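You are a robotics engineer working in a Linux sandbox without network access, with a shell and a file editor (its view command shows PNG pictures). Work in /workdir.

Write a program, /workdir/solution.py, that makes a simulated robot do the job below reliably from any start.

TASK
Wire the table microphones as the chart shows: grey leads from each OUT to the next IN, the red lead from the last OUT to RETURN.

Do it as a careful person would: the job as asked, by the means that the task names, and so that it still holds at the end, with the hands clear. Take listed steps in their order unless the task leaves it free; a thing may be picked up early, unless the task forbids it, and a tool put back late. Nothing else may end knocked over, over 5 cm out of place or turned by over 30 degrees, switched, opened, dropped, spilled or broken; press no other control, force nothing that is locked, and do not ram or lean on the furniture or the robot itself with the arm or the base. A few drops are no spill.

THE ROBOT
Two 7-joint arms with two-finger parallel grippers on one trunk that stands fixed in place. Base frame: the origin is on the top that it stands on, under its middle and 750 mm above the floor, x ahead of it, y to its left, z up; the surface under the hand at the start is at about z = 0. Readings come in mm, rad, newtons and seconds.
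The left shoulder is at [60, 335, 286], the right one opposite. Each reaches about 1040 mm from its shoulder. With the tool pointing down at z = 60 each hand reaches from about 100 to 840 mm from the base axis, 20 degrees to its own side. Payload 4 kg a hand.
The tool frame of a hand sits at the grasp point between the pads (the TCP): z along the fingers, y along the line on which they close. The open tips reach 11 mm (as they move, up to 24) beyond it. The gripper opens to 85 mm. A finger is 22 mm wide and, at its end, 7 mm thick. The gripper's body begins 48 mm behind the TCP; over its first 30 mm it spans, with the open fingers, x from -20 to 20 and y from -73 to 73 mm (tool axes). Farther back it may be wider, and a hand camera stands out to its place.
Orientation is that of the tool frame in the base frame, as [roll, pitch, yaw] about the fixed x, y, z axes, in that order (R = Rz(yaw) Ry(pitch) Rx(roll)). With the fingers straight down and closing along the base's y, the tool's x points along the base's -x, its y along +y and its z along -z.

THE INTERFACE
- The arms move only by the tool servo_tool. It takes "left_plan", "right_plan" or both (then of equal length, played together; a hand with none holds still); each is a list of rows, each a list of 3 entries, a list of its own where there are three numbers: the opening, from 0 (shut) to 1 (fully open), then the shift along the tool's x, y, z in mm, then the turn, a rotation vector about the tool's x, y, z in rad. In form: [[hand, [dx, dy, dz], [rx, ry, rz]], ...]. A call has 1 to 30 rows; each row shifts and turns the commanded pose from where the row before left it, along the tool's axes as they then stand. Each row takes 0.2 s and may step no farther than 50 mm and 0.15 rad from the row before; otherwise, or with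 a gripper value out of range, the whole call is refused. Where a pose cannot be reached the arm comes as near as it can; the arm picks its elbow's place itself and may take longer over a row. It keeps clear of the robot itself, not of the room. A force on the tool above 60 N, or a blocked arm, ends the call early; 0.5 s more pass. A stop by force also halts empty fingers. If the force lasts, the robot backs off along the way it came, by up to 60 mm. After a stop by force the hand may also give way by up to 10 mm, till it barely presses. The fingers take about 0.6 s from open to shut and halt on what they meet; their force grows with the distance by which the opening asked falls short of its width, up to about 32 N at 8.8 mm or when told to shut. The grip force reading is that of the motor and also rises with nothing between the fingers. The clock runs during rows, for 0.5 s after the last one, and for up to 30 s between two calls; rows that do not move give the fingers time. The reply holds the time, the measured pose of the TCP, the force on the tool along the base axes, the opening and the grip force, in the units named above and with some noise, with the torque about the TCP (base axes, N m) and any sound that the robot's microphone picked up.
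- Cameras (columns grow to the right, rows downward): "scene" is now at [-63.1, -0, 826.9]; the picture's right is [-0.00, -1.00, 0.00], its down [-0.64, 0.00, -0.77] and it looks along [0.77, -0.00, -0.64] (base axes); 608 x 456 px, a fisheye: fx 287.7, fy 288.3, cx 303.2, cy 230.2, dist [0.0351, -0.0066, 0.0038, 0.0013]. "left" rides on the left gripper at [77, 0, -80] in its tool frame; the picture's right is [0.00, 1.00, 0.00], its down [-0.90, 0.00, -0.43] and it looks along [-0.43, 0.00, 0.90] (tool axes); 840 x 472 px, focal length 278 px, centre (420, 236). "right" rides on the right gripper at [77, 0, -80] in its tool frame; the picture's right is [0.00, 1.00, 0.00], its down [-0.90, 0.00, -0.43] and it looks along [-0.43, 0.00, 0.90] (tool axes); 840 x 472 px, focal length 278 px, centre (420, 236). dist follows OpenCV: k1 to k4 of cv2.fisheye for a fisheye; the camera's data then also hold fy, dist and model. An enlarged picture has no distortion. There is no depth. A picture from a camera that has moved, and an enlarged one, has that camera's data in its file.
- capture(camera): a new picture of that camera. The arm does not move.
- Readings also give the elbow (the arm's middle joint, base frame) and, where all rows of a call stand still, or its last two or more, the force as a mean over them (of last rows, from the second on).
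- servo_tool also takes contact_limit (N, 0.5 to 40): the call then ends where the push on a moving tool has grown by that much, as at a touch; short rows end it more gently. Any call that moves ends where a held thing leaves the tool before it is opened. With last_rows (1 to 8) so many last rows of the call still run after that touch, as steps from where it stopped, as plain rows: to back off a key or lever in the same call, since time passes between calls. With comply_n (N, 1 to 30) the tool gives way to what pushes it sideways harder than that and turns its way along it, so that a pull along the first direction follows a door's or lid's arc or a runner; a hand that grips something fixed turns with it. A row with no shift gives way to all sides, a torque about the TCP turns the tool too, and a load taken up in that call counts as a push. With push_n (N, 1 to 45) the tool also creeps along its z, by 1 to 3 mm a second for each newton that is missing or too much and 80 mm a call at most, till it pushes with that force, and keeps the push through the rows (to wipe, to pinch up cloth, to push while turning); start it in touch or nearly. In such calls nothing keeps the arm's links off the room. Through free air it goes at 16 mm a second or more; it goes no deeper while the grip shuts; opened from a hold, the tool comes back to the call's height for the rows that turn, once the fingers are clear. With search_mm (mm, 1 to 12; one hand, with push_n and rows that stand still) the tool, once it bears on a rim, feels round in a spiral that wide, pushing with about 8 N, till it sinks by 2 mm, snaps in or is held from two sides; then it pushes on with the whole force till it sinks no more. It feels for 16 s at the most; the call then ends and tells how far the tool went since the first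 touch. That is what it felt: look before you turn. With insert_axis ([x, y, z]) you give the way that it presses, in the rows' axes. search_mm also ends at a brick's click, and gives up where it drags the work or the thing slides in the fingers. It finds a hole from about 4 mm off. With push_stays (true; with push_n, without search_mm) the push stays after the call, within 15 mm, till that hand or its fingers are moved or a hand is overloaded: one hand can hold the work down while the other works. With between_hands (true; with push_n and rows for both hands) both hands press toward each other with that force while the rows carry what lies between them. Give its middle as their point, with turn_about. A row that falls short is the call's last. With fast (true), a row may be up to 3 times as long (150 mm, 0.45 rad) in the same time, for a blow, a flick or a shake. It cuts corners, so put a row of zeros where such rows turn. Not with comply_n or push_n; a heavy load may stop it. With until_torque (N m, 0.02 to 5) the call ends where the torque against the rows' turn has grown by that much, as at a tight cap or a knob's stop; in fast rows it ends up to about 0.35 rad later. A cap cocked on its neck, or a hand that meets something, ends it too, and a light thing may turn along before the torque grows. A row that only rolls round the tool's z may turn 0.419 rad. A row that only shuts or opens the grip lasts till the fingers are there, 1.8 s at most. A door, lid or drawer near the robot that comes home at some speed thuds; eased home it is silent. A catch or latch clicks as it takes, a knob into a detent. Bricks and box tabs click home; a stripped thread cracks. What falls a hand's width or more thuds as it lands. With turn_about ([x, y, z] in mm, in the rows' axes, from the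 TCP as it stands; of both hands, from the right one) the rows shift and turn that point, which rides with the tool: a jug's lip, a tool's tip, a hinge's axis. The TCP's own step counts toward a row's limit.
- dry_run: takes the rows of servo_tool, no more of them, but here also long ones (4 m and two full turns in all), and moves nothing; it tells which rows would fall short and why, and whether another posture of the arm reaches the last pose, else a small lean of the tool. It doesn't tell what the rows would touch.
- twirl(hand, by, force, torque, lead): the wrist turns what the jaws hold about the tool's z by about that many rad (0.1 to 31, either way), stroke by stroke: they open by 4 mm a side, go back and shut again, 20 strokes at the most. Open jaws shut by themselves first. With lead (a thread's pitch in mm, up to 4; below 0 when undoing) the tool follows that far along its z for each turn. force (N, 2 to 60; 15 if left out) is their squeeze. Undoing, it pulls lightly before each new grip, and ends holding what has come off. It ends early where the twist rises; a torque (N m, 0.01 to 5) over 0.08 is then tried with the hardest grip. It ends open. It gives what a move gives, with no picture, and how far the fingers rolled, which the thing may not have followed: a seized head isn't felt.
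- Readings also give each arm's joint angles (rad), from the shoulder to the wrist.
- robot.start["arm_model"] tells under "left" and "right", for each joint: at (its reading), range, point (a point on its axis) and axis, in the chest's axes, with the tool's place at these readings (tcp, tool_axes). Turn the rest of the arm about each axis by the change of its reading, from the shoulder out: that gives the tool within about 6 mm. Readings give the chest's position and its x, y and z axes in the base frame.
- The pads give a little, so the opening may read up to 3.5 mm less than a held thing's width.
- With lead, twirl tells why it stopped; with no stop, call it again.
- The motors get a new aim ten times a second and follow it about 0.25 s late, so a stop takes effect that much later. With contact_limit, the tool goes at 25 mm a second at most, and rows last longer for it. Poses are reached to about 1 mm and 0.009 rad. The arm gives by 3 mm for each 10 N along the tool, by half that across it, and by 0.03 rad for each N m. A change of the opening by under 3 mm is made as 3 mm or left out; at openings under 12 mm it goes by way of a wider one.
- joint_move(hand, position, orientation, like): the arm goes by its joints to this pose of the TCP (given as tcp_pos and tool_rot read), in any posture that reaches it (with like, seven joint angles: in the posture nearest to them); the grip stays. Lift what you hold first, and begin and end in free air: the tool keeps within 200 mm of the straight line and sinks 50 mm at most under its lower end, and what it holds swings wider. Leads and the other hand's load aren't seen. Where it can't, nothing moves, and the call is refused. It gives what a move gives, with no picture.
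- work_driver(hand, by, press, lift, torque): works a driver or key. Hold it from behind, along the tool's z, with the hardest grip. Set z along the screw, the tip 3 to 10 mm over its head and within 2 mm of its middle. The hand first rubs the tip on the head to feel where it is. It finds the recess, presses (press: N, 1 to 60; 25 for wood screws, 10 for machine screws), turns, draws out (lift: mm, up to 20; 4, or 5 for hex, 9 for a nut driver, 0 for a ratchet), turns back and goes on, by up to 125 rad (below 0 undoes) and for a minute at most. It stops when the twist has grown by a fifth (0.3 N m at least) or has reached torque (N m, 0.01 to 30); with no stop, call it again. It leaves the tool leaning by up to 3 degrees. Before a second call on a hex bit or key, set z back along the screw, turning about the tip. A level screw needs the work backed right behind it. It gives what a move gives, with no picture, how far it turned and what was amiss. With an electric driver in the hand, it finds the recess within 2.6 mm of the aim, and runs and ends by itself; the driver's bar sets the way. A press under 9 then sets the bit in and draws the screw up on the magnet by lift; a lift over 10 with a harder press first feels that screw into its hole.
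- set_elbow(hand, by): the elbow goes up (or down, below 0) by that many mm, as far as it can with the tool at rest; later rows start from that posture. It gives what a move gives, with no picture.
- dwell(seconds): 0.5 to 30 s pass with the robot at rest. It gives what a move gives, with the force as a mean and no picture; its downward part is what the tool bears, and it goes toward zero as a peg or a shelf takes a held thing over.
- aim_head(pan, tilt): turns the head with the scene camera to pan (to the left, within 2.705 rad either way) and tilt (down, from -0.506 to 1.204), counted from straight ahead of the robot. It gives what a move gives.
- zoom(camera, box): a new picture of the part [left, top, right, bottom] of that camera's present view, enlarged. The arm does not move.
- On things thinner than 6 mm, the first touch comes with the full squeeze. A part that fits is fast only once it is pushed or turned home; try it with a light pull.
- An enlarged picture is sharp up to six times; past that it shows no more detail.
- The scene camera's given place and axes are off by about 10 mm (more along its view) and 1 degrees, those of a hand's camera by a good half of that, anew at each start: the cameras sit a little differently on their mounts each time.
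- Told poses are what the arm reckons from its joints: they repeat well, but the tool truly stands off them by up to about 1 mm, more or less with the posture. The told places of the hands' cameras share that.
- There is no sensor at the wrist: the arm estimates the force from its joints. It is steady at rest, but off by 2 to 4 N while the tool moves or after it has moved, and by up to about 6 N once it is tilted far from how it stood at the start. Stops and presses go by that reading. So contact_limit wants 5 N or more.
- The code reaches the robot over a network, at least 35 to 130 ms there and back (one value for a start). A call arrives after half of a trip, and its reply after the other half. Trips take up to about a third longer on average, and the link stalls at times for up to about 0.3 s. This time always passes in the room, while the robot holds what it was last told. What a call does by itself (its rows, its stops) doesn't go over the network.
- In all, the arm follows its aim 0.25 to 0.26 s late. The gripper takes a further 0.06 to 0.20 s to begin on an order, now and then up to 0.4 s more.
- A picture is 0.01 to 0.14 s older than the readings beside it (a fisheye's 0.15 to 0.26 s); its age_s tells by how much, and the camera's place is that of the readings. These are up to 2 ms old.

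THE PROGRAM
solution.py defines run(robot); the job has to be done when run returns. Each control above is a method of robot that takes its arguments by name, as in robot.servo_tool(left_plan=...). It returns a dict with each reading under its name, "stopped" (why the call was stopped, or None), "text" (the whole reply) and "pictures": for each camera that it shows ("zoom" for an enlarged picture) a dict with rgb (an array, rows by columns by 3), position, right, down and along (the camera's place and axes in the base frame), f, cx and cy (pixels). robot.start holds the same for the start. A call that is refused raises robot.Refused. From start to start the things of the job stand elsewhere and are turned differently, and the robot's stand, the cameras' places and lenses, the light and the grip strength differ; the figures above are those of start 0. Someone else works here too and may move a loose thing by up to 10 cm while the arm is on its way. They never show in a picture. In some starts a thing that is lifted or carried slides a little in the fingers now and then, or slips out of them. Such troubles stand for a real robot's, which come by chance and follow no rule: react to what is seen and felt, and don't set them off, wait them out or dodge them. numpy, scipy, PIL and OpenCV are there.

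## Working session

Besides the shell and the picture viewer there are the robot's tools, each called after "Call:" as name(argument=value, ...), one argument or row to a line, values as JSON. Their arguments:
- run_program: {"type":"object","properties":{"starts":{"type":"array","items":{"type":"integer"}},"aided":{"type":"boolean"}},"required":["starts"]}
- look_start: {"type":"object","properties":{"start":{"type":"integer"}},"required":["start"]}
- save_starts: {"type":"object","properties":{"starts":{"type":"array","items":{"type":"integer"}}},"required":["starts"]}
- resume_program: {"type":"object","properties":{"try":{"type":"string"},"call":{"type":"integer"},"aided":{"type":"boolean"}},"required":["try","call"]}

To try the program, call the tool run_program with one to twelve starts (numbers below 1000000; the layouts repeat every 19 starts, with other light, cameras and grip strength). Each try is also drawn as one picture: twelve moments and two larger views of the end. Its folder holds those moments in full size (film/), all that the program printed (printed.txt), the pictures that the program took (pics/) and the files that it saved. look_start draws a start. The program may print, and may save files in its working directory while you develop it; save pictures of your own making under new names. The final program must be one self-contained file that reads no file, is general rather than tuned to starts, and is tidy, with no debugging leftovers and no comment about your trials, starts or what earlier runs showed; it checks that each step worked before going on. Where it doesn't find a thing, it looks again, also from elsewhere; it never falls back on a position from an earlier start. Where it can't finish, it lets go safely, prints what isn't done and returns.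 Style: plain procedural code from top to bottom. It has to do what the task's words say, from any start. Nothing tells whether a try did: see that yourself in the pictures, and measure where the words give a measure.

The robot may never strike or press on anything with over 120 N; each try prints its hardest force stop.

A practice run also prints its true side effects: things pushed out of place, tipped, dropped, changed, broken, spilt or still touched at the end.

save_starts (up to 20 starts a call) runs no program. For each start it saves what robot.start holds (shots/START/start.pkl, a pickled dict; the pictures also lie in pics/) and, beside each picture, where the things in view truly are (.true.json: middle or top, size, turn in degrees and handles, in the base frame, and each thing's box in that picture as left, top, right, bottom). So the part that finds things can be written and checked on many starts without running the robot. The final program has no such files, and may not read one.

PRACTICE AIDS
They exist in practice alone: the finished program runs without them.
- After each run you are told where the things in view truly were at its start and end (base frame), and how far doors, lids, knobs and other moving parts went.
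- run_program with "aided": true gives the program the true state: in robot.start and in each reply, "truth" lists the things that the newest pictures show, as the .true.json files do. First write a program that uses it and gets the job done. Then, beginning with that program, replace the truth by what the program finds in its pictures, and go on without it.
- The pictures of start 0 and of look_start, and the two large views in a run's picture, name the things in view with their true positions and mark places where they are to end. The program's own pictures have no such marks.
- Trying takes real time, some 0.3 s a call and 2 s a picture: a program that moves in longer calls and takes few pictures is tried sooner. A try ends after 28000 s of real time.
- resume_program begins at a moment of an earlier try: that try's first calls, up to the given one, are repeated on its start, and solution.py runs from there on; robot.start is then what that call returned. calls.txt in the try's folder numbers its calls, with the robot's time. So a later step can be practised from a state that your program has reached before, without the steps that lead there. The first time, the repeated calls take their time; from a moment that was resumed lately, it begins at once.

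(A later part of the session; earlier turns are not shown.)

Call:
run_program(
  starts=[148,154,163,167,188,173,182,186,207,168,133,134],
)

```text
start 148: the program ran to its end; ended at 500 s after 282 calls; force stops 0; side effects: none; picture: runs/047_start148/film.png
truly, at the start (base frame, mm): short grey lead middle [272.0, 95.0, 3.0]; grey plug middle [346.0, 127.0, 7.0], turned -86.0 degrees; grey plug middle [353.0, 37.0, 7.0], turned -88.0 degrees; short grey lead middle [188.0, 3.0, 3.0]; grey plug middle [274.0, 31.0, 7.0], turned -102.0 degrees; grey plug middle [252.0, -60.0, 7.0], turned -104.0 degrees; short grey lead middle [232.0, -207.0, 5.0]; grey plug middle [305.0, -178.0, 7.0], turned -103.0 degrees; grey plug middle [311.0, -255.0, 7.0], turned -94.0 degrees; long red lead middle [234.0, -93.0, 3.0]; red plug middle [346.0, 224.0, 7.0], turned -88.0 degrees; red plug middle [360.0, -406.0, 7.0], turned -91.0 degrees; control unit middle [471.0, 204.0, 39.0], turned -99.0 degrees; green table microphone middle [478.0, -146.0, 126.0], turned -96.0 degrees; yellow table microphone middle [493.0, 32.0, 126.0], turned -91.0 degrees; blue table microphone middle [485.0, -311.0, 126.0], turned -85.0 degrees
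truly, at the end (base frame, mm): short grey lead middle [319.0, 141.0, 20.0]; grey plug middle [389.0, 177.0, 30.0], turned -99.0 degrees; grey plug middle [399.0, 66.0, 30.0], turned -92.0 degrees; short grey lead middle [318.0, -44.0, 16.0]; grey plug middle [398.0, 1.0, 30.0], turned -91.0 degrees; grey plug middle [388.0, -105.0, 30.0], turned -95.0 degrees; short grey lead middle [310.0, -229.0, 20.0]; grey plug middle [383.0, -170.0, 30.0], turned -95.0 degrees; grey plug middle [389.0, -286.0, 30.0], turned -85.0 degrees; long red lead middle [286.0, -67.0, 8.0]; red plug middle [402.0, 256.0, 30.0], turned -99.0 degrees; red plug middle [394.0, -352.0, 30.0], turned -85.0 degrees; blue table microphone middle [485.0, -311.0, 126.0], turned -85.0 degrees; control unit middle [471.0, 204.0, 39.0], turned -99.0 degrees; grooved post middle [430.0, 515.0, 114.0], turned 90.0 degrees; green table microphone middle [480.0, -145.0, 126.0], turned -95.0 degrees
All eight plugs are in.
real 602 cpu 52

start 154: the program ran to its end; ended at 617 s after 372 calls; force stops 0; side effects: none; picture: runs/047_start154/film.png
truly, at the start (base frame, mm): short grey lead middle [227.0, 162.0, 3.0]; grey plug middle [278.0, 235.0, 7.0], turned -65.0 degrees; grey plug middle [316.0, 153.0, 7.0], turned -65.0 degrees; short grey lead middle [233.0, 18.0, 3.0]; grey plug middle [314.0, 56.0, 7.0], turned -95.0 degrees; grey plug middle [306.0, -34.0, 7.0], turned -95.0 degrees; short grey lead middle [173.0, -191.0, 3.0]; grey plug middle [254.0, -155.0, 7.0], turned -97.0 degrees; grey plug middle [244.0, -245.0, 7.0], turned -96.0 degrees; long red lead middle [328.0, -108.0, 4.0]; red plug middle [359.0, 211.0, 7.0], turned -85.0 degrees; red plug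 middle [418.0, -417.0, 7.0], turned -85.0 degrees; control unit middle [488.0, 225.0, 39.0], turned -80.0 degrees; yellow table microphone middle [477.0, 24.0, 126.0], turned -95.0 degrees; green table microphone middle [488.0, -147.0, 126.0], turned -90.0 degrees; black knob middle [410.0, 375.0, 13.0], turned 90.0 degrees
truly, at the end (base frame, mm): short grey lead middle [327.0, 124.0, 19.0]; grey plug middle [420.0, 173.0, 30.0], turned -80.0 degrees; grey plug middle [386.0, 65.0, 30.0], turned -95.0 degrees; short grey lead middle [312.0, -58.0, 20.0]; grey plug middle [380.0, 0.0, 30.0], turned -95.0 degrees; grey plug middle [394.0, -115.0, 30.0], turned -89.0 degrees; short grey lead middle [319.0, -238.0, 20.0]; grey plug middle [395.0, -181.0, 30.0], turned -89.0 degrees; grey plug middle [395.0, -293.0, 30.0], turned -88.0 degrees; long red lead middle [327.0, -78.0, 11.0]; red plug middle [406.0, 252.0, 30.0], turned -80.0 degrees; red plug middle [397.0, -358.0, 30.0], turned -88.0 degrees; blue table microphone middle [490.0, -322.0, 126.0], turned -88.0 degrees; control unit middle [488.0, 226.0, 39.0], turned -80.0 degrees; green table microphone middle [489.0, -146.0, 126.0], turned -89.0 degrees; grooved post middle [430.0, 515.0, 114.0], turned 90.0 degrees
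MIC 3 IN - the holding hand did not meet the top of the box
MIC 1 OUT - another lead lies over the plug
CONTROL OUT - the right hand did not get through
All eight plugs are in.
real 738 cpu 78

start 163: the program ran to its end; ended at 497 s after 285 calls; force stops 0; side effects: none; picture: runs/047_start163/film.png
truly, at the start (base frame, mm): short grey lead middle [217.0, 106.0, 4.0]; grey plug middle [279.0, 166.0, 7.0], turned -82.0 degrees; grey plug middle [309.0, 57.0, 7.0], turned -97.0 degrees; short grey lead middle [247.0, -37.0, 5.0]; grey plug middle [324.0, 10.0, 7.0], turned -88.0 degrees; grey plug middle [325.0, -84.0, 7.0], turned -91.0 degrees; short grey lead middle [237.0, -161.0, 6.0]; grey plug middle [324.0, -132.0, 7.0], turned -99.0 degrees; grey plug middle [303.0, -218.0, 7.0], turned -99.0 degrees; long red lead middle [265.0, 30.0, 2.0]; red plug middle [416.0, 333.0, 7.0], turned -95.0 degrees; red plug middle [363.0, -295.0, 7.0], turned -95.0 degrees; control unit middle [462.0, 221.0, 39.0], turned -90.0 degrees; green table microphone middle [483.0, -122.0, 126.0], turned -94.0 degrees; yellow table microphone middle [496.0, 31.0, 126.0], turned -90.0 degrees; blue table microphone middle [492.0, -297.0, 126.0], turned -93.0 degrees
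truly, at the end (base frame, mm): short grey lead middle [318.0, 120.0, 20.0]; grey plug middle [385.0, 181.0, 30.0], turned -89.0 degrees; grey plug middle [402.0, 64.0, 30.0], turned -91.0 degrees; short grey lead middle [320.0, -39.0, 19.0]; grey plug middle [402.0, -2.0, 30.0], turned -90.0 degrees; grey plug middle [392.0, -84.0, 30.0], turned -93.0 degrees; short grey lead middle [319.0, -205.0, 19.0]; grey plug middle [388.0, -150.0, 29.0], turned -95.0 degrees; grey plug middle [401.0, -263.0, 30.0], turned -91.0 degrees; long red lead middle [272.0, -16.0, 7.0]; red plug middle [385.0, 261.0, 30.0], turned -90.0 degrees; red plug middle [400.0, -328.0, 30.0], turned -92.0 degrees; blue table microphone middle [495.0, -297.0, 126.0], turned -91.0 degrees; control unit middle [462.0, 221.0, 39.0], turned -90.0 degrees; grooved post middle [430.0, 515.0, 114.0], turned 90.0 degrees; green table microphone middle [484.0, -122.0, 126.0], turned -93.0 degrees
All eight plugs are in.
real 584 cpu 57

start 167: the program ran to its end; ended at 483 s after 268 calls; force stops 0; side effects: none; picture: runs/047_start167/film.png
truly, at the start (base frame, mm): short grey lead middle [272.0, 95.0, 3.0]; grey plug middle [346.0, 126.0, 7.0], turned -86.0 degrees; grey plug middle [353.0, 37.0, 7.0], turned -88.0 degrees; short grey lead middle [188.0, 2.0, 3.0]; grey plug middle [274.0, 31.0, 7.0], turned -102.0 degrees; grey plug middle [252.0, -61.0, 7.0], turned -104.0 degrees; short grey lead middle [232.0, -207.0, 5.0]; grey plug middle [305.0, -178.0, 7.0], turned -103.0 degrees; grey plug middle [311.0, -255.0, 7.0], turned -94.0 degrees; long red lead middle [234.0, -93.0, 3.0]; red plug middle [346.0, 224.0, 7.0], turned -88.0 degrees; red plug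 middle [360.0, -406.0, 7.0], turned -91.0 degrees; control unit middle [471.0, 204.0, 39.0], turned -99.0 degrees; green table microphone middle [478.0, -146.0, 126.0], turned -96.0 degrees; blue table microphone middle [485.0, -311.0, 126.0], turned -85.0 degrees; black knob middle [410.0, 375.0, 13.0], turned 90.0 degrees
truly, at the end (base frame, mm): short grey lead middle [320.0, 141.0, 20.0]; grey plug middle [389.0, 177.0, 30.0], turned -99.0 degrees; grey plug middle [399.0, 66.0, 30.0], turned -92.0 degrees; short grey lead middle [317.0, -45.0, 15.0]; grey plug middle [398.0, 1.0, 30.0], turned -91.0 degrees; grey plug middle [388.0, -106.0, 30.0], turned -94.0 degrees; short grey lead middle [310.0, -230.0, 20.0]; grey plug middle [383.0, -172.0, 30.0], turned -94.0 degrees; grey plug middle [389.0, -286.0, 30.0], turned -86.0 degrees; long red lead middle [286.0, -65.0, 8.0]; red plug middle [402.0, 256.0, 30.0], turned -99.0 degrees; red plug middle [394.0, -352.0, 30.0], turned -85.0 degrees; blue table microphone middle [485.0, -311.0, 126.0], turned -85.0 degrees; control unit middle [471.0, 204.0, 39.0], turned -99.0 degrees; green table microphone middle [479.0, -145.0, 126.0], turned -94.0 degrees; grooved post middle [430.0, 515.0, 114.0], turned 90.0 degrees
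All eight plugs are in.
real 599 cpu 52

start 188: the program ran to its end; ended at 524 s after 313 calls; force stops 0; side effects: none; picture: runs/047_start188/film.png
truly, at the start (base frame, mm): short grey lead middle [257.0, 156.0, 3.0]; grey plug middle [340.0, 188.0, 7.0], turned -99.0 degrees; grey plug middle [326.0, 99.0, 7.0], turned -99.0 degrees; short grey lead middle [244.0, -58.0, 3.0]; grey plug middle [297.0, 15.0, 7.0], turned -66.0 degrees; grey plug middle [333.0, -68.0, 7.0], turned -66.0 degrees; short grey lead middle [199.0, -204.0, 3.0]; grey plug middle [264.0, -142.0, 7.0], turned -77.0 degrees; grey plug middle [284.0, -230.0, 7.0], turned -77.0 degrees; long red lead middle [181.0, -66.0, 2.0]; red plug middle [317.0, 243.0, 7.0], turned -93.0 degrees; red plug middle [288.0, -386.0, 7.0], turned -93.0 degrees; control unit middle [455.0, 223.0, 39.0], turned -88.0 degrees; green table microphone middle [488.0, -147.0, 126.0], turned -90.0 degrees; blue table microphone middle [473.0, -297.0, 126.0], turned -87.0 degrees; black knob middle [410.0, 375.0, 13.0], turned 90.0 degrees
truly, at the end (base frame, mm): short grey lead middle [309.0, 117.0, 21.0]; grey plug middle [380.0, 180.0, 30.0], turned -88.0 degrees; grey plug middle [391.0, 58.0, 30.0], turned -92.0 degrees; short grey lead middle [315.0, -61.0, 21.0]; grey plug middle [389.0, -8.0, 30.0], turned -92.0 degrees; grey plug middle [394.0, -115.0, 30.0], turned -90.0 degrees; short grey lead middle [309.0, -224.0, 20.0]; grey plug middle [394.0, -181.0, 30.0], turned -89.0 degrees; grey plug middle [378.0, -269.0, 30.0], turned -87.0 degrees; long red lead middle [228.0, -51.0, 7.0]; red plug middle [377.0, 260.0, 30.0], turned -88.0 degrees; red plug middle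 [381.0, -335.0, 30.0], turned -87.0 degrees; blue table microphone middle [474.0, -297.0, 126.0], turned -87.0 degrees; control unit middle [455.0, 223.0, 39.0], turned -88.0 degrees; green table microphone middle [488.0, -147.0, 126.0], turned -89.0 degrees; grooved post middle [430.0, 515.0, 114.0], turned 90.0 degrees
All eight plugs are in.
real 608 cpu 55

start 173: the program ran to its end; ended at 603 s after 360 calls; force stops 0; side effects: none; picture: runs/047_start173/film.png
truly, at the start (base frame, mm): short grey lead middle [227.0, 162.0, 3.0]; grey plug middle [278.0, 235.0, 7.0], turned -65.0 degrees; grey plug middle [316.0, 153.0, 7.0], turned -65.0 degrees; short grey lead middle [233.0, 18.0, 3.0]; grey plug middle [314.0, 56.0, 7.0], turned -95.0 degrees; grey plug middle [306.0, -34.0, 7.0], turned -95.0 degrees; short grey lead middle [173.0, -191.0, 3.0]; grey plug middle [254.0, -155.0, 7.0], turned -97.0 degrees; grey plug middle [244.0, -245.0, 7.0], turned -96.0 degrees; long red lead middle [328.0, -108.0, 4.0]; red plug middle [359.0, 211.0, 7.0], turned -85.0 degrees; red plug middle [418.0, -417.0, 7.0], turned -85.0 degrees; control unit middle [488.0, 225.0, 39.0], turned -80.0 degrees; green table microphone middle [488.0, -147.0, 126.0], turned -90.0 degrees; yellow table microphone middle [477.0, 24.0, 126.0], turned -95.0 degrees; blue table microphone middle [488.0, -322.0, 126.0], turned -89.0 degrees
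truly, at the end (base frame, mm): short grey lead middle [327.0, 124.0, 19.0]; grey plug middle [420.0, 173.0, 30.0], turned -80.0 degrees; grey plug middle [386.0, 65.0, 30.0], turned -95.0 degrees; short grey lead middle [312.0, -60.0, 20.0]; grey plug middle [381.0, 0.0, 30.0], turned -95.0 degrees; grey plug middle [395.0, -117.0, 30.0], turned -87.0 degrees; short grey lead middle [319.0, -237.0, 19.0]; grey plug middle [398.0, -183.0, 30.0], turned -88.0 degrees; grey plug middle [394.0, -291.0, 30.0], turned -89.0 degrees; long red lead middle [326.0, -78.0, 11.0]; red plug middle [406.0, 252.0, 30.0], turned -80.0 degrees; red plug middle [395.0, -356.0, 30.0], turned -89.0 degrees; blue table microphone middle [488.0, -322.0, 126.0], turned -89.0 degrees; control unit middle [488.0, 226.0, 39.0], turned -80.0 degrees; green table microphone middle [491.0, -146.0, 126.0], turned -87.0 degrees; grooved post middle [430.0, 515.0, 114.0], turned 90.0 degrees
MIC 1 OUT - another lead lies over the plug
CONTROL OUT - the right hand did not get through
All eight plugs are in.
real 695 cpu 68

start 182: the program ran to its end; ended at 508 s after 290 calls; force stops 0; side effects: none; picture: runs/047_start182/film.png
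truly, at the start (base frame, mm): short grey lead middle [217.0, 106.0, 4.0]; grey plug middle [279.0, 166.0, 7.0], turned -82.0 degrees; grey plug middle [309.0, 57.0, 7.0], turned -97.0 degrees; short grey lead middle [247.0, -37.0, 5.0]; grey plug middle [324.0, 10.0, 7.0], turned -88.0 degrees; grey plug middle [325.0, -84.0, 7.0], turned -91.0 degrees; short grey lead middle [237.0, -161.0, 6.0]; grey plug middle [324.0, -132.0, 7.0], turned -99.0 degrees; grey plug middle [303.0, -218.0, 7.0], turned -99.0 degrees; long red lead middle [265.0, 30.0, 2.0]; red plug middle [416.0, 333.0, 7.0], turned -95.0 degrees; red plug middle [363.0, -295.0, 7.0], turned -95.0 degrees; control unit middle [462.0, 221.0, 39.0], turned -90.0 degrees; black knob middle [410.0, 375.0, 13.0], turned 90.0 degrees; grooved post middle [430.0, 515.0, 114.0], turned 90.0 degrees; black knob middle [410.0, 435.0, 13.0], turned 90.0 degrees
truly, at the end (base frame, mm): short grey lead middle [318.0, 120.0, 21.0]; grey plug middle [385.0, 181.0, 30.0], turned -89.0 degrees; grey plug middle [402.0, 64.0, 30.0], turned -91.0 degrees; short grey lead middle [320.0, -38.0, 21.0]; grey plug middle [402.0, -2.0, 30.0], turned -90.0 degrees; grey plug middle [391.0, -82.0, 30.0], turned -94.0 degrees; short grey lead middle [318.0, -204.0, 21.0]; grey plug middle [387.0, -148.0, 30.0], turned -94.0 degrees; grey plug middle [400.0, -263.0, 30.0], turned -92.0 degrees; long red lead middle [271.0, -16.0, 7.0]; red plug middle [385.0, 261.0, 30.0], turned -90.0 degrees; red plug middle [399.0, -328.0, 30.0], turned -93.0 degrees; blue table microphone middle [494.0, -298.0, 126.0], turned -91.0 degrees; control unit middle [462.0, 221.0, 39.0], turned -90.0 degrees; grooved post middle [430.0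, 515.0, 114.0], turned 90.0 degrees; green table microphone middle [483.0, -122.0, 126.0], turned -94.0 degrees
All eight plugs are in.
real 639 cpu 58

start 186: the program ran to its end; ended at 490 s after 269 calls; force stops 0; side effects: none; picture: runs/047_start186/film.png
truly, at the start (base frame, mm): short grey lead middle [272.0, 95.0, 3.0]; grey plug middle [346.0, 127.0, 7.0], turned -86.0 degrees; grey plug middle [353.0, 37.0, 7.0], turned -88.0 degrees; short grey lead middle [188.0, 3.0, 3.0]; grey plug middle [274.0, 31.0, 7.0], turned -102.0 degrees; grey plug middle [252.0, -60.0, 7.0], turned -104.0 degrees; short grey lead middle [232.0, -207.0, 5.0]; grey plug middle [305.0, -178.0, 7.0], turned -103.0 degrees; grey plug middle [311.0, -255.0, 7.0], turned -94.0 degrees; long red lead middle [234.0, -93.0, 3.0]; red plug middle [346.0, 224.0, 7.0], turned -88.0 degrees; red plug middle [360.0, -406.0, 7.0], turned -91.0 degrees; control unit middle [471.0, 204.0, 39.0], turned -99.0 degrees; green table microphone middle [478.0, -146.0, 126.0], turned -96.0 degrees; blue table microphone middle [485.0, -311.0, 126.0], turned -85.0 degrees; black knob middle [410.0, 375.0, 13.0], turned 90.0 degrees
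truly, at the end (base frame, mm): short grey lead middle [319.0, 141.0, 20.0]; grey plug middle [389.0, 177.0, 30.0], turned -99.0 degrees; grey plug middle [399.0, 66.0, 30.0], turned -92.0 degrees; short grey lead middle [317.0, -43.0, 16.0]; grey plug middle [398.0, 1.0, 30.0], turned -91.0 degrees; grey plug middle [387.0, -104.0, 30.0], turned -96.0 degrees; short grey lead middle [309.0, -228.0, 21.0]; grey plug middle [381.0, -169.0, 30.0], turned -95.0 degrees; grey plug middle [389.0, -286.0, 30.0], turned -86.0 degrees; long red lead middle [286.0, -67.0, 8.0]; red plug middle [402.0, 255.0, 30.0], turned -99.0 degrees; red plug middle [394.0, -352.0, 30.0], turned -85.0 degrees; blue table microphone middle [485.0, -311.0, 126.0], turned -85.0 degrees; control unit middle [471.0, 204.0, 39.0], turned -99.0 degrees; grooved post middle [430.0, 515.0, 114.0], turned 90.0 degrees; green table microphone middle [478.0, -145.0, 126.0], turned -95.0 degrees
All eight plugs are in.
real 616 cpu 52

start 207: the program ran to its end; ended at 573 s after 329 calls; force stops 0; side effects: none; picture: runs/047_start207/film.png
truly, at the start (base frame, mm): short grey lead middle [257.0, 156.0, 3.0]; grey plug middle [340.0, 188.0, 7.0], turned -99.0 degrees; grey plug middle [326.0, 99.0, 7.0], turned -99.0 degrees; short grey lead middle [244.0, -58.0, 3.0]; grey plug middle [297.0, 15.0, 7.0], turned -66.0 degrees; grey plug middle [333.0, -68.0, 7.0], turned -66.0 degrees; short grey lead middle [199.0, -203.0, 3.0]; grey plug middle [264.0, -142.0, 7.0], turned -77.0 degrees; grey plug middle [284.0, -230.0, 7.0], turned -77.0 degrees; long red lead middle [181.0, -66.0, 2.0]; red plug middle [317.0, 243.0, 7.0], turned -93.0 degrees; red plug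 middle [288.0, -386.0, 7.0], turned -93.0 degrees; green table microphone middle [488.0, -147.0, 126.0], turned -90.0 degrees; blue table microphone middle [474.0, -297.0, 126.0], turned -87.0 degrees; wiring chart middle [683.0, -51.0, 133.0], turned -92.0 degrees; yellow table microphone middle [484.0, 23.0, 126.0], turned -92.0 degrees
truly, at the end (base frame, mm): short grey lead middle [310.0, 117.0, 19.0]; grey plug middle [380.0, 180.0, 30.0], turned -88.0 degrees; grey plug middle [391.0, 58.0, 30.0], turned -92.0 degrees; short grey lead middle [316.0, -64.0, 20.0]; grey plug middle [389.0, -8.0, 30.0], turned -92.0 degrees; grey plug middle [395.0, -117.0, 30.0], turned -88.0 degrees; short grey lead middle [311.0, -226.0, 20.0]; grey plug middle [398.0, -183.0, 30.0], turned -89.0 degrees; grey plug middle [379.0, -270.0, 30.0], turned -86.0 degrees; long red lead middle [229.0, -51.0, 7.0]; red plug middle [377.0, 260.0, 30.0], turned -88.0 degrees; red plug middle [383.0, -336.0, 30.0], turned -87.0 degrees; blue table microphone middle [475.0, -297.0, 126.0], turned -86.0 degrees; control unit middle [455.0, 223.0, 39.0], turned -88.0 degrees; grooved post middle [430.0, 515.0, 114.0], turned 90.0 degrees; green table microphone middle [490.0, -146.0, 126.0], turned -88.0 degrees
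MIC 3 IN - the left hand did not get through
All eight plugs are in.
real 659 cpu 62

start 168: the program ran to its end; ended at 516 s after 341 calls; force stops 0; side effects: none; picture: runs/047_start168/film.png
truly, at the start (base frame, mm): short grey lead middle [571.0, 117.0, 3.0]; grey plug middle [633.0, 52.0, 7.0], turned -166.0 degrees; grey plug middle [545.0, 31.0, 7.0], turned -166.0 degrees; short grey lead middle [380.0, 91.0, 4.0]; grey plug middle [460.0, 62.0, 7.0], turned -141.0 degrees; grey plug middle [399.0, 0.0, 7.0], turned -141.0 degrees; short grey lead middle [306.0, 63.0, 4.0]; grey plug middle [337.0, -16.0, 7.0], turned 169.0 degrees; grey plug middle [248.0, -11.0, 7.0], turned 170.0 degrees; long red lead middle [523.0, 205.0, 2.0]; red plug middle [805.0, 18.0, 7.0], turned 168.0 degrees; red plug middle [190.0, 154.0, 7.0], turned 168.0 degrees; wiring chart middle [405.0, -337.0, 133.0], turned -179.0 degrees; yellow table microphone middle [469.0, -132.0, 126.0], turned 172.0 degrees; green table microphone middle [303.0, -138.0, 126.0], turned 180.0 degrees; control unit middle [664.0, -110.0, 39.0], turned -177.0 degrees
truly, at the end (base frame, mm): short grey lead middle [569.0, 37.0, 19.0]; grey plug middle [620.0, -36.0, 30.0], turned -177.0 degrees; grey plug middle [515.0, -43.0, 30.0], turned 172.0 degrees; short grey lead middle [395.0, 37.0, 20.0]; grey plug middle [450.0, -34.0, 30.0], turned 172.0 degrees; grey plug middle [335.0, -44.0, 30.0], turned -179.0 degrees; short grey lead middle [221.0, 14.0, 19.0]; grey plug middle [269.0, -45.0, 30.0], turned -179.0 degrees; grey plug middle [168.0, -79.0, 30.0], turned 165.0 degrees; long red lead middle [430.0, 89.0, 7.0]; red plug middle [700.0,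 -31.0, 30.0], turned -177.0 degrees; red plug middle [105.0, -62.0, 30.0], turned 165.0 degrees; wiring chart middle [405.0, -337.0, 133.0], turned -179.0 degrees; yellow table microphone middle [469.0, -132.0, 126.0], turned 172.0 degrees; green table microphone middle [304.0, -139.0, 126.0], turned -179.0 degrees
All eight plugs are in.
real 689 cpu 73

start 133: the program ran to its end; ended at 419 s after 267 calls; force stops 0; side effects: none; picture: runs/047_start133/film.png
truly, at the start (base frame, mm): short grey lead middle [541.0, 98.0, 3.0]; grey plug middle [591.0, 24.0, 7.0], turned -176.0 degrees; grey plug middle [501.0, 18.0, 7.0], turned -176.0 degrees; short grey lead middle [387.0, 139.0, 3.0]; grey plug middle [466.0, 96.0, 7.0], turned -149.0 degrees; grey plug middle [389.0, 49.0, 7.0], turned -149.0 degrees; short grey lead middle [200.0, 137.0, 3.0]; grey plug middle [243.0, 61.0, 7.0], turned -178.0 degrees; grey plug middle [153.0, 58.0, 7.0], turned -178.0 degrees; long red lead middle [459.0, 207.0, 2.0]; red plug middle [754.0, 43.0, 7.0], turned 172.0 degrees; red plug middle [130.0, 131.0, 7.0], turned 172.0 degrees; yellow table microphone middle [467.0, -134.0, 126.0], turned 172.0 degrees; wiring chart middle [376.0, -333.0, 133.0], turned 179.0 degrees; green table microphone middle [296.0, -133.0, 126.0], turned 179.0 degrees; control unit middle [671.0, -149.0, 39.0], turned -170.0 degrees
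truly, at the end (base frame, mm): short grey lead middle [570.0, 13.0, 20.0]; grey plug middle [619.0, -81.0, 30.0], turned -170.0 degrees; grey plug middle [512.0, -45.0, 30.0], turned 173.0 degrees; short grey lead middle [391.0, 37.0, 20.0]; grey plug middle [447.0, -37.0, 30.0], turned 173.0 degrees; grey plug middle [330.0, -40.0, 30.0], turned 180.0 degrees; short grey lead middle [233.0, 38.0, 19.0]; grey plug middle [264.0, -40.0, 30.0], turned 179.0 degrees; grey plug middle [183.0, -37.0, 30.0], turned 173.0 degrees; long red lead middle [428.0, 110.0, 7.0]; red plug middle [698.0, -67.0, 30.0], turned -170.0 degrees; red plug middle [117.0, -29.0, 30.0], turned 173.0 degrees; wiring chart middle [376.0, -333.0, 133.0], turned 179.0 degrees; yellow table microphone middle [467.0, -134.0, 126.0], turned 173.0 degrees
All eight plugs are in.
real 552 cpu 57

start 134: the program ran to its end; ended at 401 s after 256 calls; force stops 0; side effects: none; picture: runs/047_start134/film.png
truly, at the start (base frame, mm): short grey lead middle [585.0, 112.0, 3.0]; grey plug middle [607.0, 26.0, 7.0], turned 164.0 degrees; grey plug middle [520.0, 50.0, 7.0], turned 164.0 degrees; short grey lead middle [409.0, 91.0, 3.0]; grey plug middle [451.0, 12.0, 7.0], turned 178.0 degrees; grey plug middle [361.0, 15.0, 7.0], turned 178.0 degrees; short grey lead middle [173.0, 113.0, 3.0]; grey plug middle [242.0, 56.0, 7.0], turned -159.0 degrees; grey plug middle [158.0, 25.0, 7.0], turned -159.0 degrees; long red lead middle [442.0, 249.0, 2.0]; red plug middle [766.0, 155.0, 7.0], turned -175.0 degrees; red plug middle [138.0, 102.0, 7.0], turned -175.0 degrees; yellow table microphone middle [480.0, -149.0, 126.0], turned -179.0 degrees; wiring chart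 middle [397.0, -339.0, 133.0], turned -180.0 degrees; green table microphone middle [307.0, -144.0, 126.0], turned -179.0 degrees; control unit middle [678.0, -145.0, 39.0], turned -165.0 degrees
truly, at the end (base frame, mm): short grey lead middle [562.0, 8.0, 20.0]; grey plug middle [620.0, -81.0, 30.0], turned -165.0 degrees; grey plug middle [512.0, -55.0, 30.0], turned -179.0 degrees; short grey lead middle [390.0, 24.0, 21.0]; grey plug middle [446.0, -56.0, 30.0], turned -179.0 degrees; grey plug middle [336.0, -49.0, 30.0], turned -178.0 degrees; short grey lead middle [227.0, 23.0, 20.0]; grey plug middle [270.0, -52.0, 30.0], turned -178.0 degrees; grey plug middle [181.0, -57.0, 30.0], turned 175.0 degrees; long red lead middle [412.0, 109.0, 7.0]; red plug middle [697.0, -60.0, 30.0], turned -165.0 degrees; red plug middle [116.0, -50.0, 30.0], turned 174.0 degrees; wiring chart middle [397.0, -339.0, 133.0], turned -180.0 degrees; yellow table microphone middle [480.0, -149.0, 126.0], turned -179.0 degrees; green table microphone middle [307.0, -145.0, 126.0], turned -177.0 degrees
All eight plugs are in.
real 563 cpu 56
```

```bash
cd /workdir && cp src/40_job.py /tmp/40_job.047 && cp src/30_move.py /tmp/30_move.047; python dev/ps2.py $(cd runs; ls -d 047_*) > /tmp/ps.txt; awk '/^==/{r=$2} /\| p.*\| .*\| |S[0-9]/{print r, $0}' /tmp/ps.txt | sed -E 's/ F-?[0-9]+//g; s/047_start//; s/<it sank[^>]*>//' | cut -c1-200 | head -30; grep -h "did not get through" -B12 runs/047_start173/log.txt | cut -c1-300 | head -14; grep -h "push_n=36" runs/047_start1[56]*/log.txt | sed -E 's/.*# ?[0-9]+ (.) .*True (\[[^]]*\]) F (\[[^]]*\]).*/\1\3/' | tr '\n' ' '
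```

```text
148 L (2,IN) 0.25 1.49 | p15,-0.1,0.4 | p18,-0.4,0.3 | P23,-1.8,-0.5 snap 
182 R (C,OUT) 0.25 1.79 | p14,0.1,0.7 | p19,0.1,0.8 | P21,0.4,1.1 snap 
    look 27 measure_box call 217
    > fit_box CONTROL [421.9 213.9 0.18]
    < fit_box [423.3 214 0.18]
  #218 L 30 [515 231.8 115.3] F [1 -1 -2] w [0] el [269 91 562] q [0.88 -1.22]  
  > hold_down left [515.4 231 89.3 4.89 0 0]
    #219 L 10 contact_limit=6 [516 230 90.1] F [-1 2 -0] w [0] el [279 99 561] q [0.84 -1.22] stopped in row 10 (left hand): LIMIT 
    #220 L 6 push_n=36 push_stays=True [515.3 230 89.7] F [8 1 34] w [0] el [273 99 566] q [0.85 -1.2]  
  > measure_box right CONTROL
    look 28 measure_box call 221
    > fit_box CONTROL [423.3 214 0.18]
    < fit_box [423.3 214 0.18]
  #222 R 10 [325.9 209.4 82.4] F [1 1 -0] w [25.6] el [187 -60 583] q [1.15 2.28]   right hand out of reach, approached as far as the arm can: row 4 (row 4: the arm would meet the other arm; short by 12.0 mm and 0.122 rad)
< serve MISS the right hand did not get through
R[1 -1 36] L[2 7 35] R[3 -5 35] L[5 -6 37] L[4 -5 36] R[-1 -2 35] L[14 0 33] L[2 -1 35] L[0 15 32] R[-2 -18 32] L[10 5 33] R[1 -1 35] L[2 11 31] R[13 1 34] L[2 9 34] R[8 -4 34] L[1 10 34] R[0 -16 31] L[12 2 31] R[3 -2 36] L[2 14 30] R[6 -5 34] L[2 9 34] R[5 -3 34] L[1 10 34] R[3 -14 32] R[4 -3 34] R[-4 -2 38] R[-8 -4 35] R[2 -6 37] R[-4 -6 37] R[-14 -10 35] R[4 -2 36] R[-15 -7 36] 
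```

```bash
cd /workdir && grep -n "not where it was" -B7 -A22 runs/045_start124/log.txt | grep -v "dry\|route" | cut -c1-170 | head -40
```

```text
296-    > fit_box MIC 2 [303.5 -54.81 4.72]
297-    < fit_box [303.8 -54.79 4.72]
298-  #116 L 7 [390 119 89.4] F [-1 -0 2] w [25.2] el [266 298 652] q [0.18 -1.57]  
299-  > pick_plug grey [388 107.2 10.8]
300-    look 16 pick_plug call 117
301-    > find_plugs grey [-0.4 -0.36 -0.32 -0.28 -0.24 -0.2 ..]
302-    < find_plugs ([384.1 92.69 10.84])
303:  < pick_plug MISS the plug is not where it was
304:< serve MISS the plug is not where it was
305-> clear_away
306-  #118 R 3 [360.9 -149.7 107.9] F [0 0 0] w [0] el [192 -226 672] q [0.7 0.4]  
307-STATE at call 118
308-> serve (MIC 2,IN) 2 1
312-  #120 R 12 [428.8 -261.3 439.8] F [-1 1 -0] w [0] el [121 -304 701] q [0.49 0.49]  
316-  #122 L 8 [485.9 101.3 332.6] F [1 -1 1] w [84.8] el [206 283 678] q [0.35 -1.96]  
317-  look 17 survey call 123
318-  > is_seated grey [630 -46.81 4.7]
319-  < is_seated True
320-  > fit_box CONTROL [669.8 -60.29 4.7]
321-  < fit_box [671.4 -61.01 4.71]
322-  > is_seated grey [516.3 -47.23 4.61]
323-  < is_seated True
324-  > is_seated grey [450.7 -40.18 4.61]
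325-  < is_seated True
326-  > fit_box MIC 2 [305.7 -52.78 4.72]
```

```bash
cd /workdir && sed -n '134,$p' src/10_head.py && cat src/20_row.py
```

```text
def lens_of(picture):
    return {'f': picture['f'], 'centre': np.array([picture['cx'], picture['cy']]) - 0.5}


def project(view, points):
    seen = (np.asarray(points, float) - view['at']) @ view['axes'].T
    return view['f'] * seen[..., :2] / np.maximum(seen[..., 2:], 1.0) + view['centre']


def on_level(view, pixels, height):
    """Where the rays through these pixels meet a level plane."""
    flat = (np.asarray(pixels, float) - view['centre']) / view['f']
    rays = np.concatenate([flat, np.ones_like(flat[..., :1])], -1) @ view['axes']
    return view['at'] + rays * (height - view['at'][2]) / np.minimum(rays[..., 2:], -1e-3)


def sample(image, pixels, outside=0.0):
    pixels = np.asarray(pixels, np.float32)
    flat = pixels.reshape(-1, 2)
    padded = np.concatenate([flat, np.zeros((-len(flat) % 512, 2), np.float32)])
    values = cv2.remap(image, padded.reshape(-1, 512, 2), None, cv2.INTER_LINEAR,
                       borderMode=cv2.BORDER_CONSTANT, borderValue=(outside,) * 3)
    return values.reshape((-1,) + image.shape[2:])[:len(flat)].reshape(pixels.shape[:-1] + image.shape[2:])


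def blur(image, sigma):
    return cv2.GaussianBlur(image.astype(np.float32), (0, 0), sigma)


def ramp(value, low, high):
    return np.clip((value - low) / (high - low), 0.0, 1.0)


# ---------------------------------------------------------------- fitting outlines to pictures

def edge(start, end, brighter, count):
    """Points on a straight edge, each with the edge's run and the way to its brighter side."""
    points = np.linspace(start, end, count)
    run = (points[-1] - points[0]) / np.linalg.norm(points[-1] - points[0])
    return np.stack([points, points + 0.1 * run, points + 0.1 * np.asarray(brighter, float)], 1)


def edge_normals(pixels):
    run, side = pixels[..., 1, :] - pixels[..., 0, :], pixels[..., 2, :] - pixels[..., 0, :]
    normals = np.stack([-run[..., 1], run[..., 0]], -1)
    normals /= np.linalg.norm(normals, axis=-1, keepdims=True) + 1e-12
    return normals * np.sign((normals * side).sum(-1, keepdims=True))


def edge_contrast(image, pixels, gap):
    """How much brighter the picture is on the brighter side of each edge point."""
    step = edge_normals(pixels) * gap
    return np.nan_to_num(sample(image, pixels[..., 0, :] + step, np.nan)
                         - sample(image, pixels[..., 0, :] - step, np.nan))


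def fit_edges(image, edges, locate, guess, spread, reaches, least):
    """Adjust the values that locate(values, points) takes till the edges lie on the picture's.

    Returns the values and, for each edge point, whether the picture bears it out.
    """
    guess, spread = np.asarray(guess, float), np.asarray(spread, float)
    values = guess.copy()
    for reach in reaches:
        pixels = locate(values, edges)
        at, normals = pixels[:, 0], edge_normals(pixels)
        steps = np.arange(-reach - 1.5, reach + 1.6, 0.5)
        profile = sample(image, at[:, None] + steps[:, None] * normals[:, None], np.nan)
        rise = np.nan_to_num(profile[:, 6:] - profile[:, :-6])
        steps = steps[3:-3]
        peak = np.argmax(rise * (1 - 0.5 * (steps / reach) ** 2), 1)
        strength = rise[np.arange(len(rise)), peak]
        near = np.clip(rise - 0.6 * strength[:, None], 0, None) * (np.abs(steps - steps[peak, None]) <= 3)
        offset = (near * steps).sum(1) / (near.sum(1) + 1e-9)
        slopes = np.stack([((locate(values + 1e-3 * row, edges[:, 0]) - at) * normals).sum(1) * 1e3
                           for row in np.diag(spread)], 1)
        change = np.zeros(len(values))
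        for scale in np.geomspace(reach, max(0.7, reach / 8), 6):
            weight = (strength > least) / (1 + ((offset - slopes @ change) / scale) ** 2) ** 2 / 4
            change = np.linalg.solve(slopes.T * weight @ slopes + np.eye(len(values)),
                                     slopes.T * weight @ offset - (values - guess) / spread)
        values = values + change * spread
    return values, (strength > least) & (np.abs(offset - slopes @ change) < 1.8)


def finger_edges(width):
    edges = []
    for side in (1, -1):
        inner, outer = side * width / 2, side * (width / 2 + 6.0)
        edges += [edge([-11, inner, OPEN_TIP - 35], [-11, inner, OPEN_TIP - 6], [0, -side, 0], 24),
                  edge([-6, inner, OPEN_TIP], [6, inner, OPEN_TIP], [0, -side, 0], 12),
                  edge([9.0, inner + side * 1.5, OPEN_TIP - 0.8], [9.0, outer - side, OPEN_TIP - 0.8], [1, 0, 1], 12),
                  edge([11, outer, OPEN_TIP - 10], [11, outer, OPEN_TIP - 5], [0, side, 0], 6)]
    return np.concatenate(edges)


def fit_camera_mount(picture, width):
    """The camera's true place and axes in the tool frame, from where it sees the open fingers."""
    pivot = np.array([0.0, 0.0, OPEN_TIP])

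    def mount(values):
        turn = turned(values[3:])
        return pivot + turn @ (CAMERA_AT + values[:3] - pivot), CAMERA_AXES @ turn.T

    def locate(values, points):
        at, axes = mount(values)
        return project({'at': at, 'axes': axes, **lens_of(picture)}, points)

    grey = blur(picture['rgb'].mean(2), 1.0)
    light = np.clip(grey / np.percentile(grey, 70), 0.0, 0.8)
    edges = finger_edges(width)
    shifts = corners(*[np.arange(-20, 21, 1.5)] * 3)
    pixels = np.stack([locate(np.zeros(6), edges[::3] - shift) for shift in shifts])
    best = shifts[np.argmax(np.minimum(edge_contrast(light, pixels, 6.0), 0.35).sum(1))]
    values, good = fit_edges(light, edges, locate, np.r_[best, 0, 0, 0], [8, 8, 8, 0.006, 0.006, 0.006],
                             (10, 6, 3, 3), 0.08)
    return mount(values) if min(part.mean() for part in np.split(good, 2)) > 0.55 else None


# ---------------------------------------------------------------- finding the boxes

def grid(pose, xs, ys, height):
    """Points of a level plane, with rows along the pose's heading and columns to its left."""
    return to_world(pose, corners(xs, ys, [height])).reshape(len(xs), len(ys), 3)


def log_colours(view):
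    return np.log(blur(view['rgb'], 0.8) + 8.0)


def against_table(colours, table):
    """Brightness, blueness and greenness of log colours, each counted from the table's."""
    red, green, blue = np.moveaxis(colours - table, -1, 0)
    return (red + green + blue) / 3, blue - red, green - (red + blue) / 2


def label_likeness(name, light, blue, green):
    if name == 'MIC 1':
        return ramp(-blue, -0.05, 0.2) * ramp(green, 0.03, 0.1)
    if name == 'MIC 2':
        return ramp(green, 0.05, 0.18) * ramp(blue, 0.05, 0.2)
    if name == 'MIC 3':
        return ramp(blue, 0.42, 0.65) * ramp(green, -0.25, -0.17)
    return ramp(light, -0.25, 0.05) * ramp(blue, 0.1, 0.2) * ramp(-blue, -0.55, -0.4)


def peaks(score, radius, least):
    """Indices of the local maxima of a map, the highest first."""
    tops = np.argwhere((score >= cv2.dilate(score, np.ones((2 * radius + 1,) * 2))) & (score > least))
    return [tuple(top) for top in tops[np.argsort(-score[tuple(tops.T)])]]


def find_row(view):
    """Rough poses of the boxes from the nearest row of three coloured labels; the chart's lie farther off."""
    points = grid((0, 0, 0), np.arange(-100, 950, 3), np.arange(-750, 750, 3), BOX_TOP)
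    colours = sample(log_colours(view), project(view, points), np.nan)
    near = np.hypot(points[..., 0] - 400, points[..., 1]) < 300
    measures = np.nan_to_num(against_table(colours, np.nanmedian(colours[near], 0)))
    labels = [[points[top][:2] for top in peaks(blur(label_likeness(name, *measures), 11), 25, 0.12)[:6]]
              for name in BOXES[1:]]
    rows = []
    for first, second, third in itertools.product(*labels):
        gaps = np.linalg.norm([second - first, third - second], axis=1)
        if 110 < gaps.min() and gaps.max() < 290 and gaps.sum() > 280 and (second - first) @ (third - second) > 0:
            rows.append([first + 0.54 * (first - third), first, second, third])
    if not rows:
        return None
    row = min(rows, key=lambda places: np.linalg.norm(places[1:], axis=1).sum())
    heading = bearing(row[3] - row[1]) + np.pi / 2
    return {name: np.r_[place - direction(heading)[:2] * LABEL_DEPTH / 2, heading] for name, place in zip(BOXES, row)}


def match(layers, pattern, angles, cell):
    """For each cell of the maps, the pattern's best score over the angles, and that angle.

    The pattern lists patches: layer, weight, from and to along the heading, from and to on both sides.
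    """
    reach = np.ceil(max(np.hypot(max(-patch[2], patch[3]), patch[5]) for patch in pattern) / cell)
    offsets = np.arange(-reach, reach + 1) * cell
    best, best_angle = np.full((2, *layers[0].shape), -np.inf, np.float32)
    for angle in angles:
        along, aside, _ = np.moveaxis(grid((0, 0, -angle), offsets, offsets, 0), -1, 0)
        kernels = np.zeros((len(layers), *along.shape), np.float32)
        for layer, weight, back, front, inner, outer in pattern:
            inside = np.min([along - back, front - along, np.abs(aside) - inner, outer - np.abs(aside)], 0)
            patch = ramp(inside, -cell / 2, cell / 2)
            kernels[layer] += weight * patch / patch.sum()
        score = sum(cv2.filter2D(np.float32(layer), -1, kernel) for layer, kernel in zip(layers, kernels))
        best_angle[score > best] = angle
        best = np.maximum(best, score)
    return best, best_angle


def table_colour(view, pose):
    """The log colour of the table, from the part before the pose that the view shows."""
    pixels = project(view, grid(pose, np.arange(-250, -10, 4), np.arange(-200, 200, 4), 0))
    return np.nanmedian(sample(log_colours(view), pixels, np.nan).reshape(-1, 3), 0)


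def find_box(view, name, guess):
    """A box's pose from its label, with the dark front before it and the dark top behind, or None."""
    points = grid(guess, np.arange(-200, 240, 2), np.arange(-250, 250, 2), BOX_TOP)
    colours = sample(log_colours(view), project(view, points), np.nan)
    measures = against_table(colours, table_colour(view, guess))
    label, dark = np.nan_to_num([label_likeness(name, *measures), ramp(-measures[0], 0.2, 0.7)])
    side = BOX_WIDTH[name] / 2
    pattern = [(0, 0.4, 0, 8, -1, side), (0, 0.4, LABEL_DEPTH - 8, LABEL_DEPTH, -1, side),
               (0, 0.3, 0, LABEL_DEPTH, side - 10, side), (0, -0.3, 0, LABEL_DEPTH, side + 1, side + 10),
               (0, -0.3, -10, -2, -1, side), (0, -0.3, LABEL_DEPTH + 1, LABEL_DEPTH + 9, -1, side),
               (1, 0.2, -12, -3, -1, side), (1, 0.1, LABEL_DEPTH + 2, LABEL_DEPTH + 12, -1, side)]
    score, angle = match([label, dark], pattern, np.arange(-0.6, 0.61, 0.04), 2.0)
    score -= np.linalg.norm(points[..., :2] - guess[:2], axis=-1) / 1000
    top = np.unravel_index(np.argmax(score), score.shape)
    return np.r_[points[top][:2], guess[2] + angle[top]] if score[top] > 0.6 else None


def socket_edges(side):
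    """The outlines of a socket's light frame and of its dark hole, in the box's axes."""
    middle, edges = np.array([0.0, side, SOCKET_HEIGHT]), []
    for (wide, high), outward in ((SOCKET_FRAME, -1), (SOCKET_HOLE, 1)):
        for sign in (1, -1):
            edges += [edge(middle + [0, 1.5 - wide, sign * high], middle + [0, wide - 1.5, sign * high],
                           [0, 0, sign * outward], 10),
                      edge(middle + [0, sign * wide, 1.5 - high], middle + [0, sign * wide, high - 1.5],
                           [0, sign * outward, 0], 10)]
    return np.concatenate(edges)


def fit_box(view, name, guess):
    """A box's exact pose from its two sockets, or None. Their height is left a little play, for the arm's errors."""
    def locate(values, points):
        return project(view, to_world(values, points) + UP * sum(values[3:]))

    light = np.log(blur(view['rgb'].mean(2), 0.8) + 20.0)
    edges = np.concatenate([socket_edges(SOCKET_SIDE[name]), socket_edges(-SOCKET_SIDE[name])])
    scale = view['f'] / np.linalg.norm(view['at'] - to_world(guess, [0, 0, SOCKET_HEIGHT]))
    poses = guess + corners(np.arange(-9, 9.1, 1.5), np.arange(-9, 9.1, 1.5), np.arange(-0.08, 0.09, 0.04))
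    contrast = edge_contrast(light, np.stack([locate(pose, edges[::2]) for pose in poses]), 1.5 * scale)
    best = poses[np.argmax(np.clip(contrast, -0.3, 0.6).sum(1))]
    values, good = fit_edges(light, edges, locate, np.r_[best, 0.0], [5, 5, 0.08, 1.0],
                             (max(2.0, 1.5 * scale), 2.0), 0.12)
    shares = [part.mean() for part in np.split(good, 2)]
    return values[:3] if max(shares) > 0.6 and min(shares) > 0.08 else None
```

```bash
cd /workdir && cat src/25_leads.py; awk 'length>120' src/*.py | wc -l
```

```text
# ---------------------------------------------------------------- finding the leads

def lead_likeness(light, blue, green):
    """How much each pixel looks like a grey lead and like the red one."""
    return ramp(blue, 0.07, 0.22) * ramp(light, -0.95, -0.6), ramp(-green, 0.15, 0.4) * ramp(-blue, 0.2, 0.6)


def disc(diameter):
    return cv2.getStructuringElement(cv2.MORPH_ELLIPSE, (diameter, diameter))


def map_table(view, boxes, corner, depth, width):
    """What lies on a part of the table, seen from above at 1 mm a cell. The part begins at the corner's pose."""
    colours = log_colours(view)
    for name, pose in boxes.items():
        side = BOX_WIDTH[name] / 2 + 2
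        outline = project(view, to_world(pose, corners([-2, BOX_DEPTH[name]], [-side, side], [0, BOX_TOP])))
        cv2.fillConvexPoly(colours, cv2.convexHull(np.int32(np.clip(outline, -9999, 9999))), (np.nan,) * 3)
    points = grid(corner, np.arange(depth), np.arange(width), LYING_HEIGHT)
    colours = np.where(points[..., :1] > 0, sample(colours, project(view, points), np.nan), np.nan)
    seen = np.isfinite(colours[..., 0])
    measures = np.nan_to_num(against_table(colours, np.median(colours[seen], 0) if seen.any() else 0.0))
    grey, red = np.float32(lead_likeness(*measures))
    taken = ~seen | (np.abs(measures[1]) > 0.14) | (measures[0] < -1.0) | (measures[0] > 0.6)
    seam = (cv2.dilate(grey, disc(5)) > 0.5) & (cv2.dilate(red, disc(5)) > 0.5)
    bulky, wide = [cv2.morphologyEx(np.uint8(taken | seam), cv2.MORPH_OPEN, disc(size)) for size in (11, 33)]
    tint = blur(np.abs(measures[1]), 1.0)
    crest = ramp(tint / np.maximum(cv2.dilate(tint, disc(5)), 0.01), 0.6, 0.92)
    return {'corner': corner, 'points': points, 'grey': grey * (1 - wide), 'red': red, 'crest': np.float32(crest),
            'light': np.float32(measures[0]), 'taken': np.float32(taken & seen), 'bulky': np.float32(bulky)}


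def on_map(table, layer, points, outside=0.0):
    return sample(table[layer], to_own(table['corner'], points)[..., 1::-1], outside)


def crossing(table, colour, width):
    """Where a lead of the other colour may hide one of this colour."""
    return cv2.dilate(table['red' if colour == 'grey' else 'grey'], disc(width))


def find_plugs(table, colour, angles):
    """Poses of the plugs that lie on the map, the clearest first: a body, its shoulders, a boot and a cable."""
    pattern = [(0, 0.5, -12, 12, -1, 6), (0, 0.5, -14, -4, 3, 7), (0, 0.2, -28, -15, -1, 2.5),
               (0, -0.4, -27, -19, 6, 11), (0, -0.2, 31, 39, -1, 5), (1, -0.4, -12, 22, 13, 18)]
    layer = np.minimum(table[colour] + (0.75 if colour == 'grey' else 0.4) * crossing(table, colour, 5), 1.0)
    score, angle = match([layer, table['taken']], pattern, angles, 1.0)
    score *= (blur(table[colour], 5.0) > 0.22) & (blur(table['bulky'], 4.0) > 0.7)
    body, plugs = corners(np.arange(-12, 9), np.arange(-5, 6), [0]), []
    for top in peaks(score, 14, 0.75):
        plug = np.r_[table['points'][top][:2], table['corner'][2] + angle[top]]
        if on_map(table, colour, to_world(plug, body)).mean() > OWN_COLOUR[colour]:
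            plugs += [each for each in (plug, plug + [0, 0, np.pi]) if has_cable(table, colour, each)][:1]
    return plugs


def has_cable(table, colour, plug):
    steps = follow_cable(table, colour, boot_of(plug), 48)
    run = cable_run(steps, len(steps)) * [1, 1, 0]
    return (steps[-1][1][0] < 18 and on_map(table, colour, run).mean() > 0.35
            and on_map(table, 'bulky', run, 1.0).mean() < 0.7)


def boot_of(plug):
    """Where the cable leaves a plug, and its heading there."""
    return np.r_[to_world(plug, [BOOT_END, 0, 0])[:2], plug[2] + np.pi]


def follow_cable(table, colour, boot, length):
    """The likeliest runs of the cable that leaves a boot (x, y, heading).

    Gives for each step the runs' ends, their costs and the ends of the step before that they come from.
    """
    table = {**table, 'cable': np.maximum(table[colour] * table['crest'], 0.65 * crossing(table, colour, 3))}
    ends = boot + corners([-2, 0, 2], [-2, 0, 2], np.arange(-0.6, 0.61, 0.2))
    costs, steps = np.zeros(len(ends)), []
    bends = np.array([-0.3, -0.15, -0.05, 0.0, 0.05, 0.15, 0.3])
    for _ in range(int(length / CABLE_STEP)):
        parents = np.repeat(np.arange(len(ends)), len(bends))
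        bend = np.tile(bends, len(ends))
        heading = ends[parents, 2] + bend
        ends = np.c_[ends[parents, :2] + CABLE_STEP * np.c_[np.cos(heading), np.sin(heading)], heading]
        costs = costs[parents] + CABLE_STEP * (1 - on_map(table, 'cable', ends * [1, 1, 0])) + 5 * bend ** 2
        ranked = np.argsort(costs)
        cells = np.round(ends[ranked] / [1.5, 1.5, 0.15]) @ [1e7, 1e3, 1]
        kept = ranked[np.sort(np.unique(cells, return_index=True)[1])[:2500]]
        ends, costs = ends[kept], costs[kept]
        steps.append((ends, costs, parents[kept]))
    return steps


def cable_run(steps, count, index=0):
    """The poses along one of the runs of so many steps."""
    run = []
    for ends, _, parents in reversed(steps[:count]):
        run.insert(0, ends[index])
        index = parents[index]
    return np.array(run)


def cable_of(table, colour, plug, length):
    steps = follow_cable(table, colour, boot_of(plug), length)
    return cable_run(steps, len(steps))


def link_cost(steps, plug):
    """How unlikely it is that a followed grey cable ends at this plug, after its known length."""
    boot = boot_of(plug)[:2]
    return min((costs + np.maximum(np.linalg.norm(ends[:, :2] - boot, axis=1) - 4, 0)
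                + 10 * np.maximum(np.abs(wrap(ends[:, 2] - plug[2])) - 0.5, 0)).min()
               + 0.5 * max(abs((number + 1) * CABLE_STEP - GREY_CABLE) - 10, 0)
               for number, (ends, costs, _) in enumerate(steps))


def crossed_pair(table, plugs):
    """The crossing of two grey cables that is nearest to their plugs, or None. The lower cable is shaded there.

    Gives the two plugs and their cables' middles, the upper one's first, and whether a shifted plug can undo it.
    """
    runs, found = [cable_of(table, 'grey', plug, 170) * [1, 1, 0] for plug in plugs], []
    for pair in itertools.combinations(range(len(plugs)), 2):
        gaps = np.linalg.norm(runs[pair[0]][4:-4, None] - runs[pair[1]][4:-4], axis=-1)
        for meeting in peaks(-np.float32(gaps), 5, -2.2):
            parts = [runs[each][step:step + 9] for each, step in zip(pair, meeting)]
            slant = abs(np.sin(bearing(parts[0][-1] - parts[0][0]) - bearing(parts[1][-1] - parts[1][0])))
            lights = [on_map(table, 'light', part[1:-1]).mean() for part in parts]
            if slant > 0.8 or slant > 0.4 and np.ptp(lights) > 0.055:
                found.append((max(meeting), slant, pair if lights[0] > lights[1] else pair[::-1]))
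    if not found:
        return None
    step, slant, pair = min(found)
    upper, lower = [plugs[each] for each in pair]
    middles = [runs[each][int(GREY_CABLE / CABLE_STEP / 2)] for each in pair]
    return (upper, lower), middles, step < 37 and slant > 0.8 and np.cos(upper[2] - lower[2]) > 0


def is_covered(table, colour, plug):
    """Whether the red cable lies on a grey plug, or a grey one, which may hang in the air, near a red plug."""
    if colour == 'grey':
        return on_map(table, 'red', to_world(plug, corners(np.arange(-11, 22), np.arange(-4, 5), [0]))).mean() > 0.08
    return on_map(table, 'grey', to_world(plug, corners(np.arange(-16, 8), np.arange(-20, 21), [0]))).mean() > 0.03


def beside(table, layer, pose, inner, outer):
    """The share of a layer under the fingers' place on either side of a pose, whichever is larger."""
    return max(on_map(table, layer, to_world(pose, corners(np.arange(-18, 8), side * np.arange(inner, outer), [0])),
                      1.0).mean() for side in (1, -1))


def is_seated(view, colour, seat):
    """Whether the picture shows a plug at its seat in a socket; None where the seat is out of view."""
    points = to_world(seat, np.r_[corners(np.arange(-10, 9), [-4, 0, 4], [SOCKET_HEIGHT + 5]),
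                                  corners(np.arange(-23, -14), [-1, 0, 1], [SOCKET_HEIGHT + 2])])
    colours = sample(log_colours(view), project(view, points), np.nan)
    if np.isnan(colours).any():
        return None
    grey, red = lead_likeness(*against_table(colours, table_colour(view, seat)))
    return (grey if colour == 'grey' else red).mean() > 0.6
0
```

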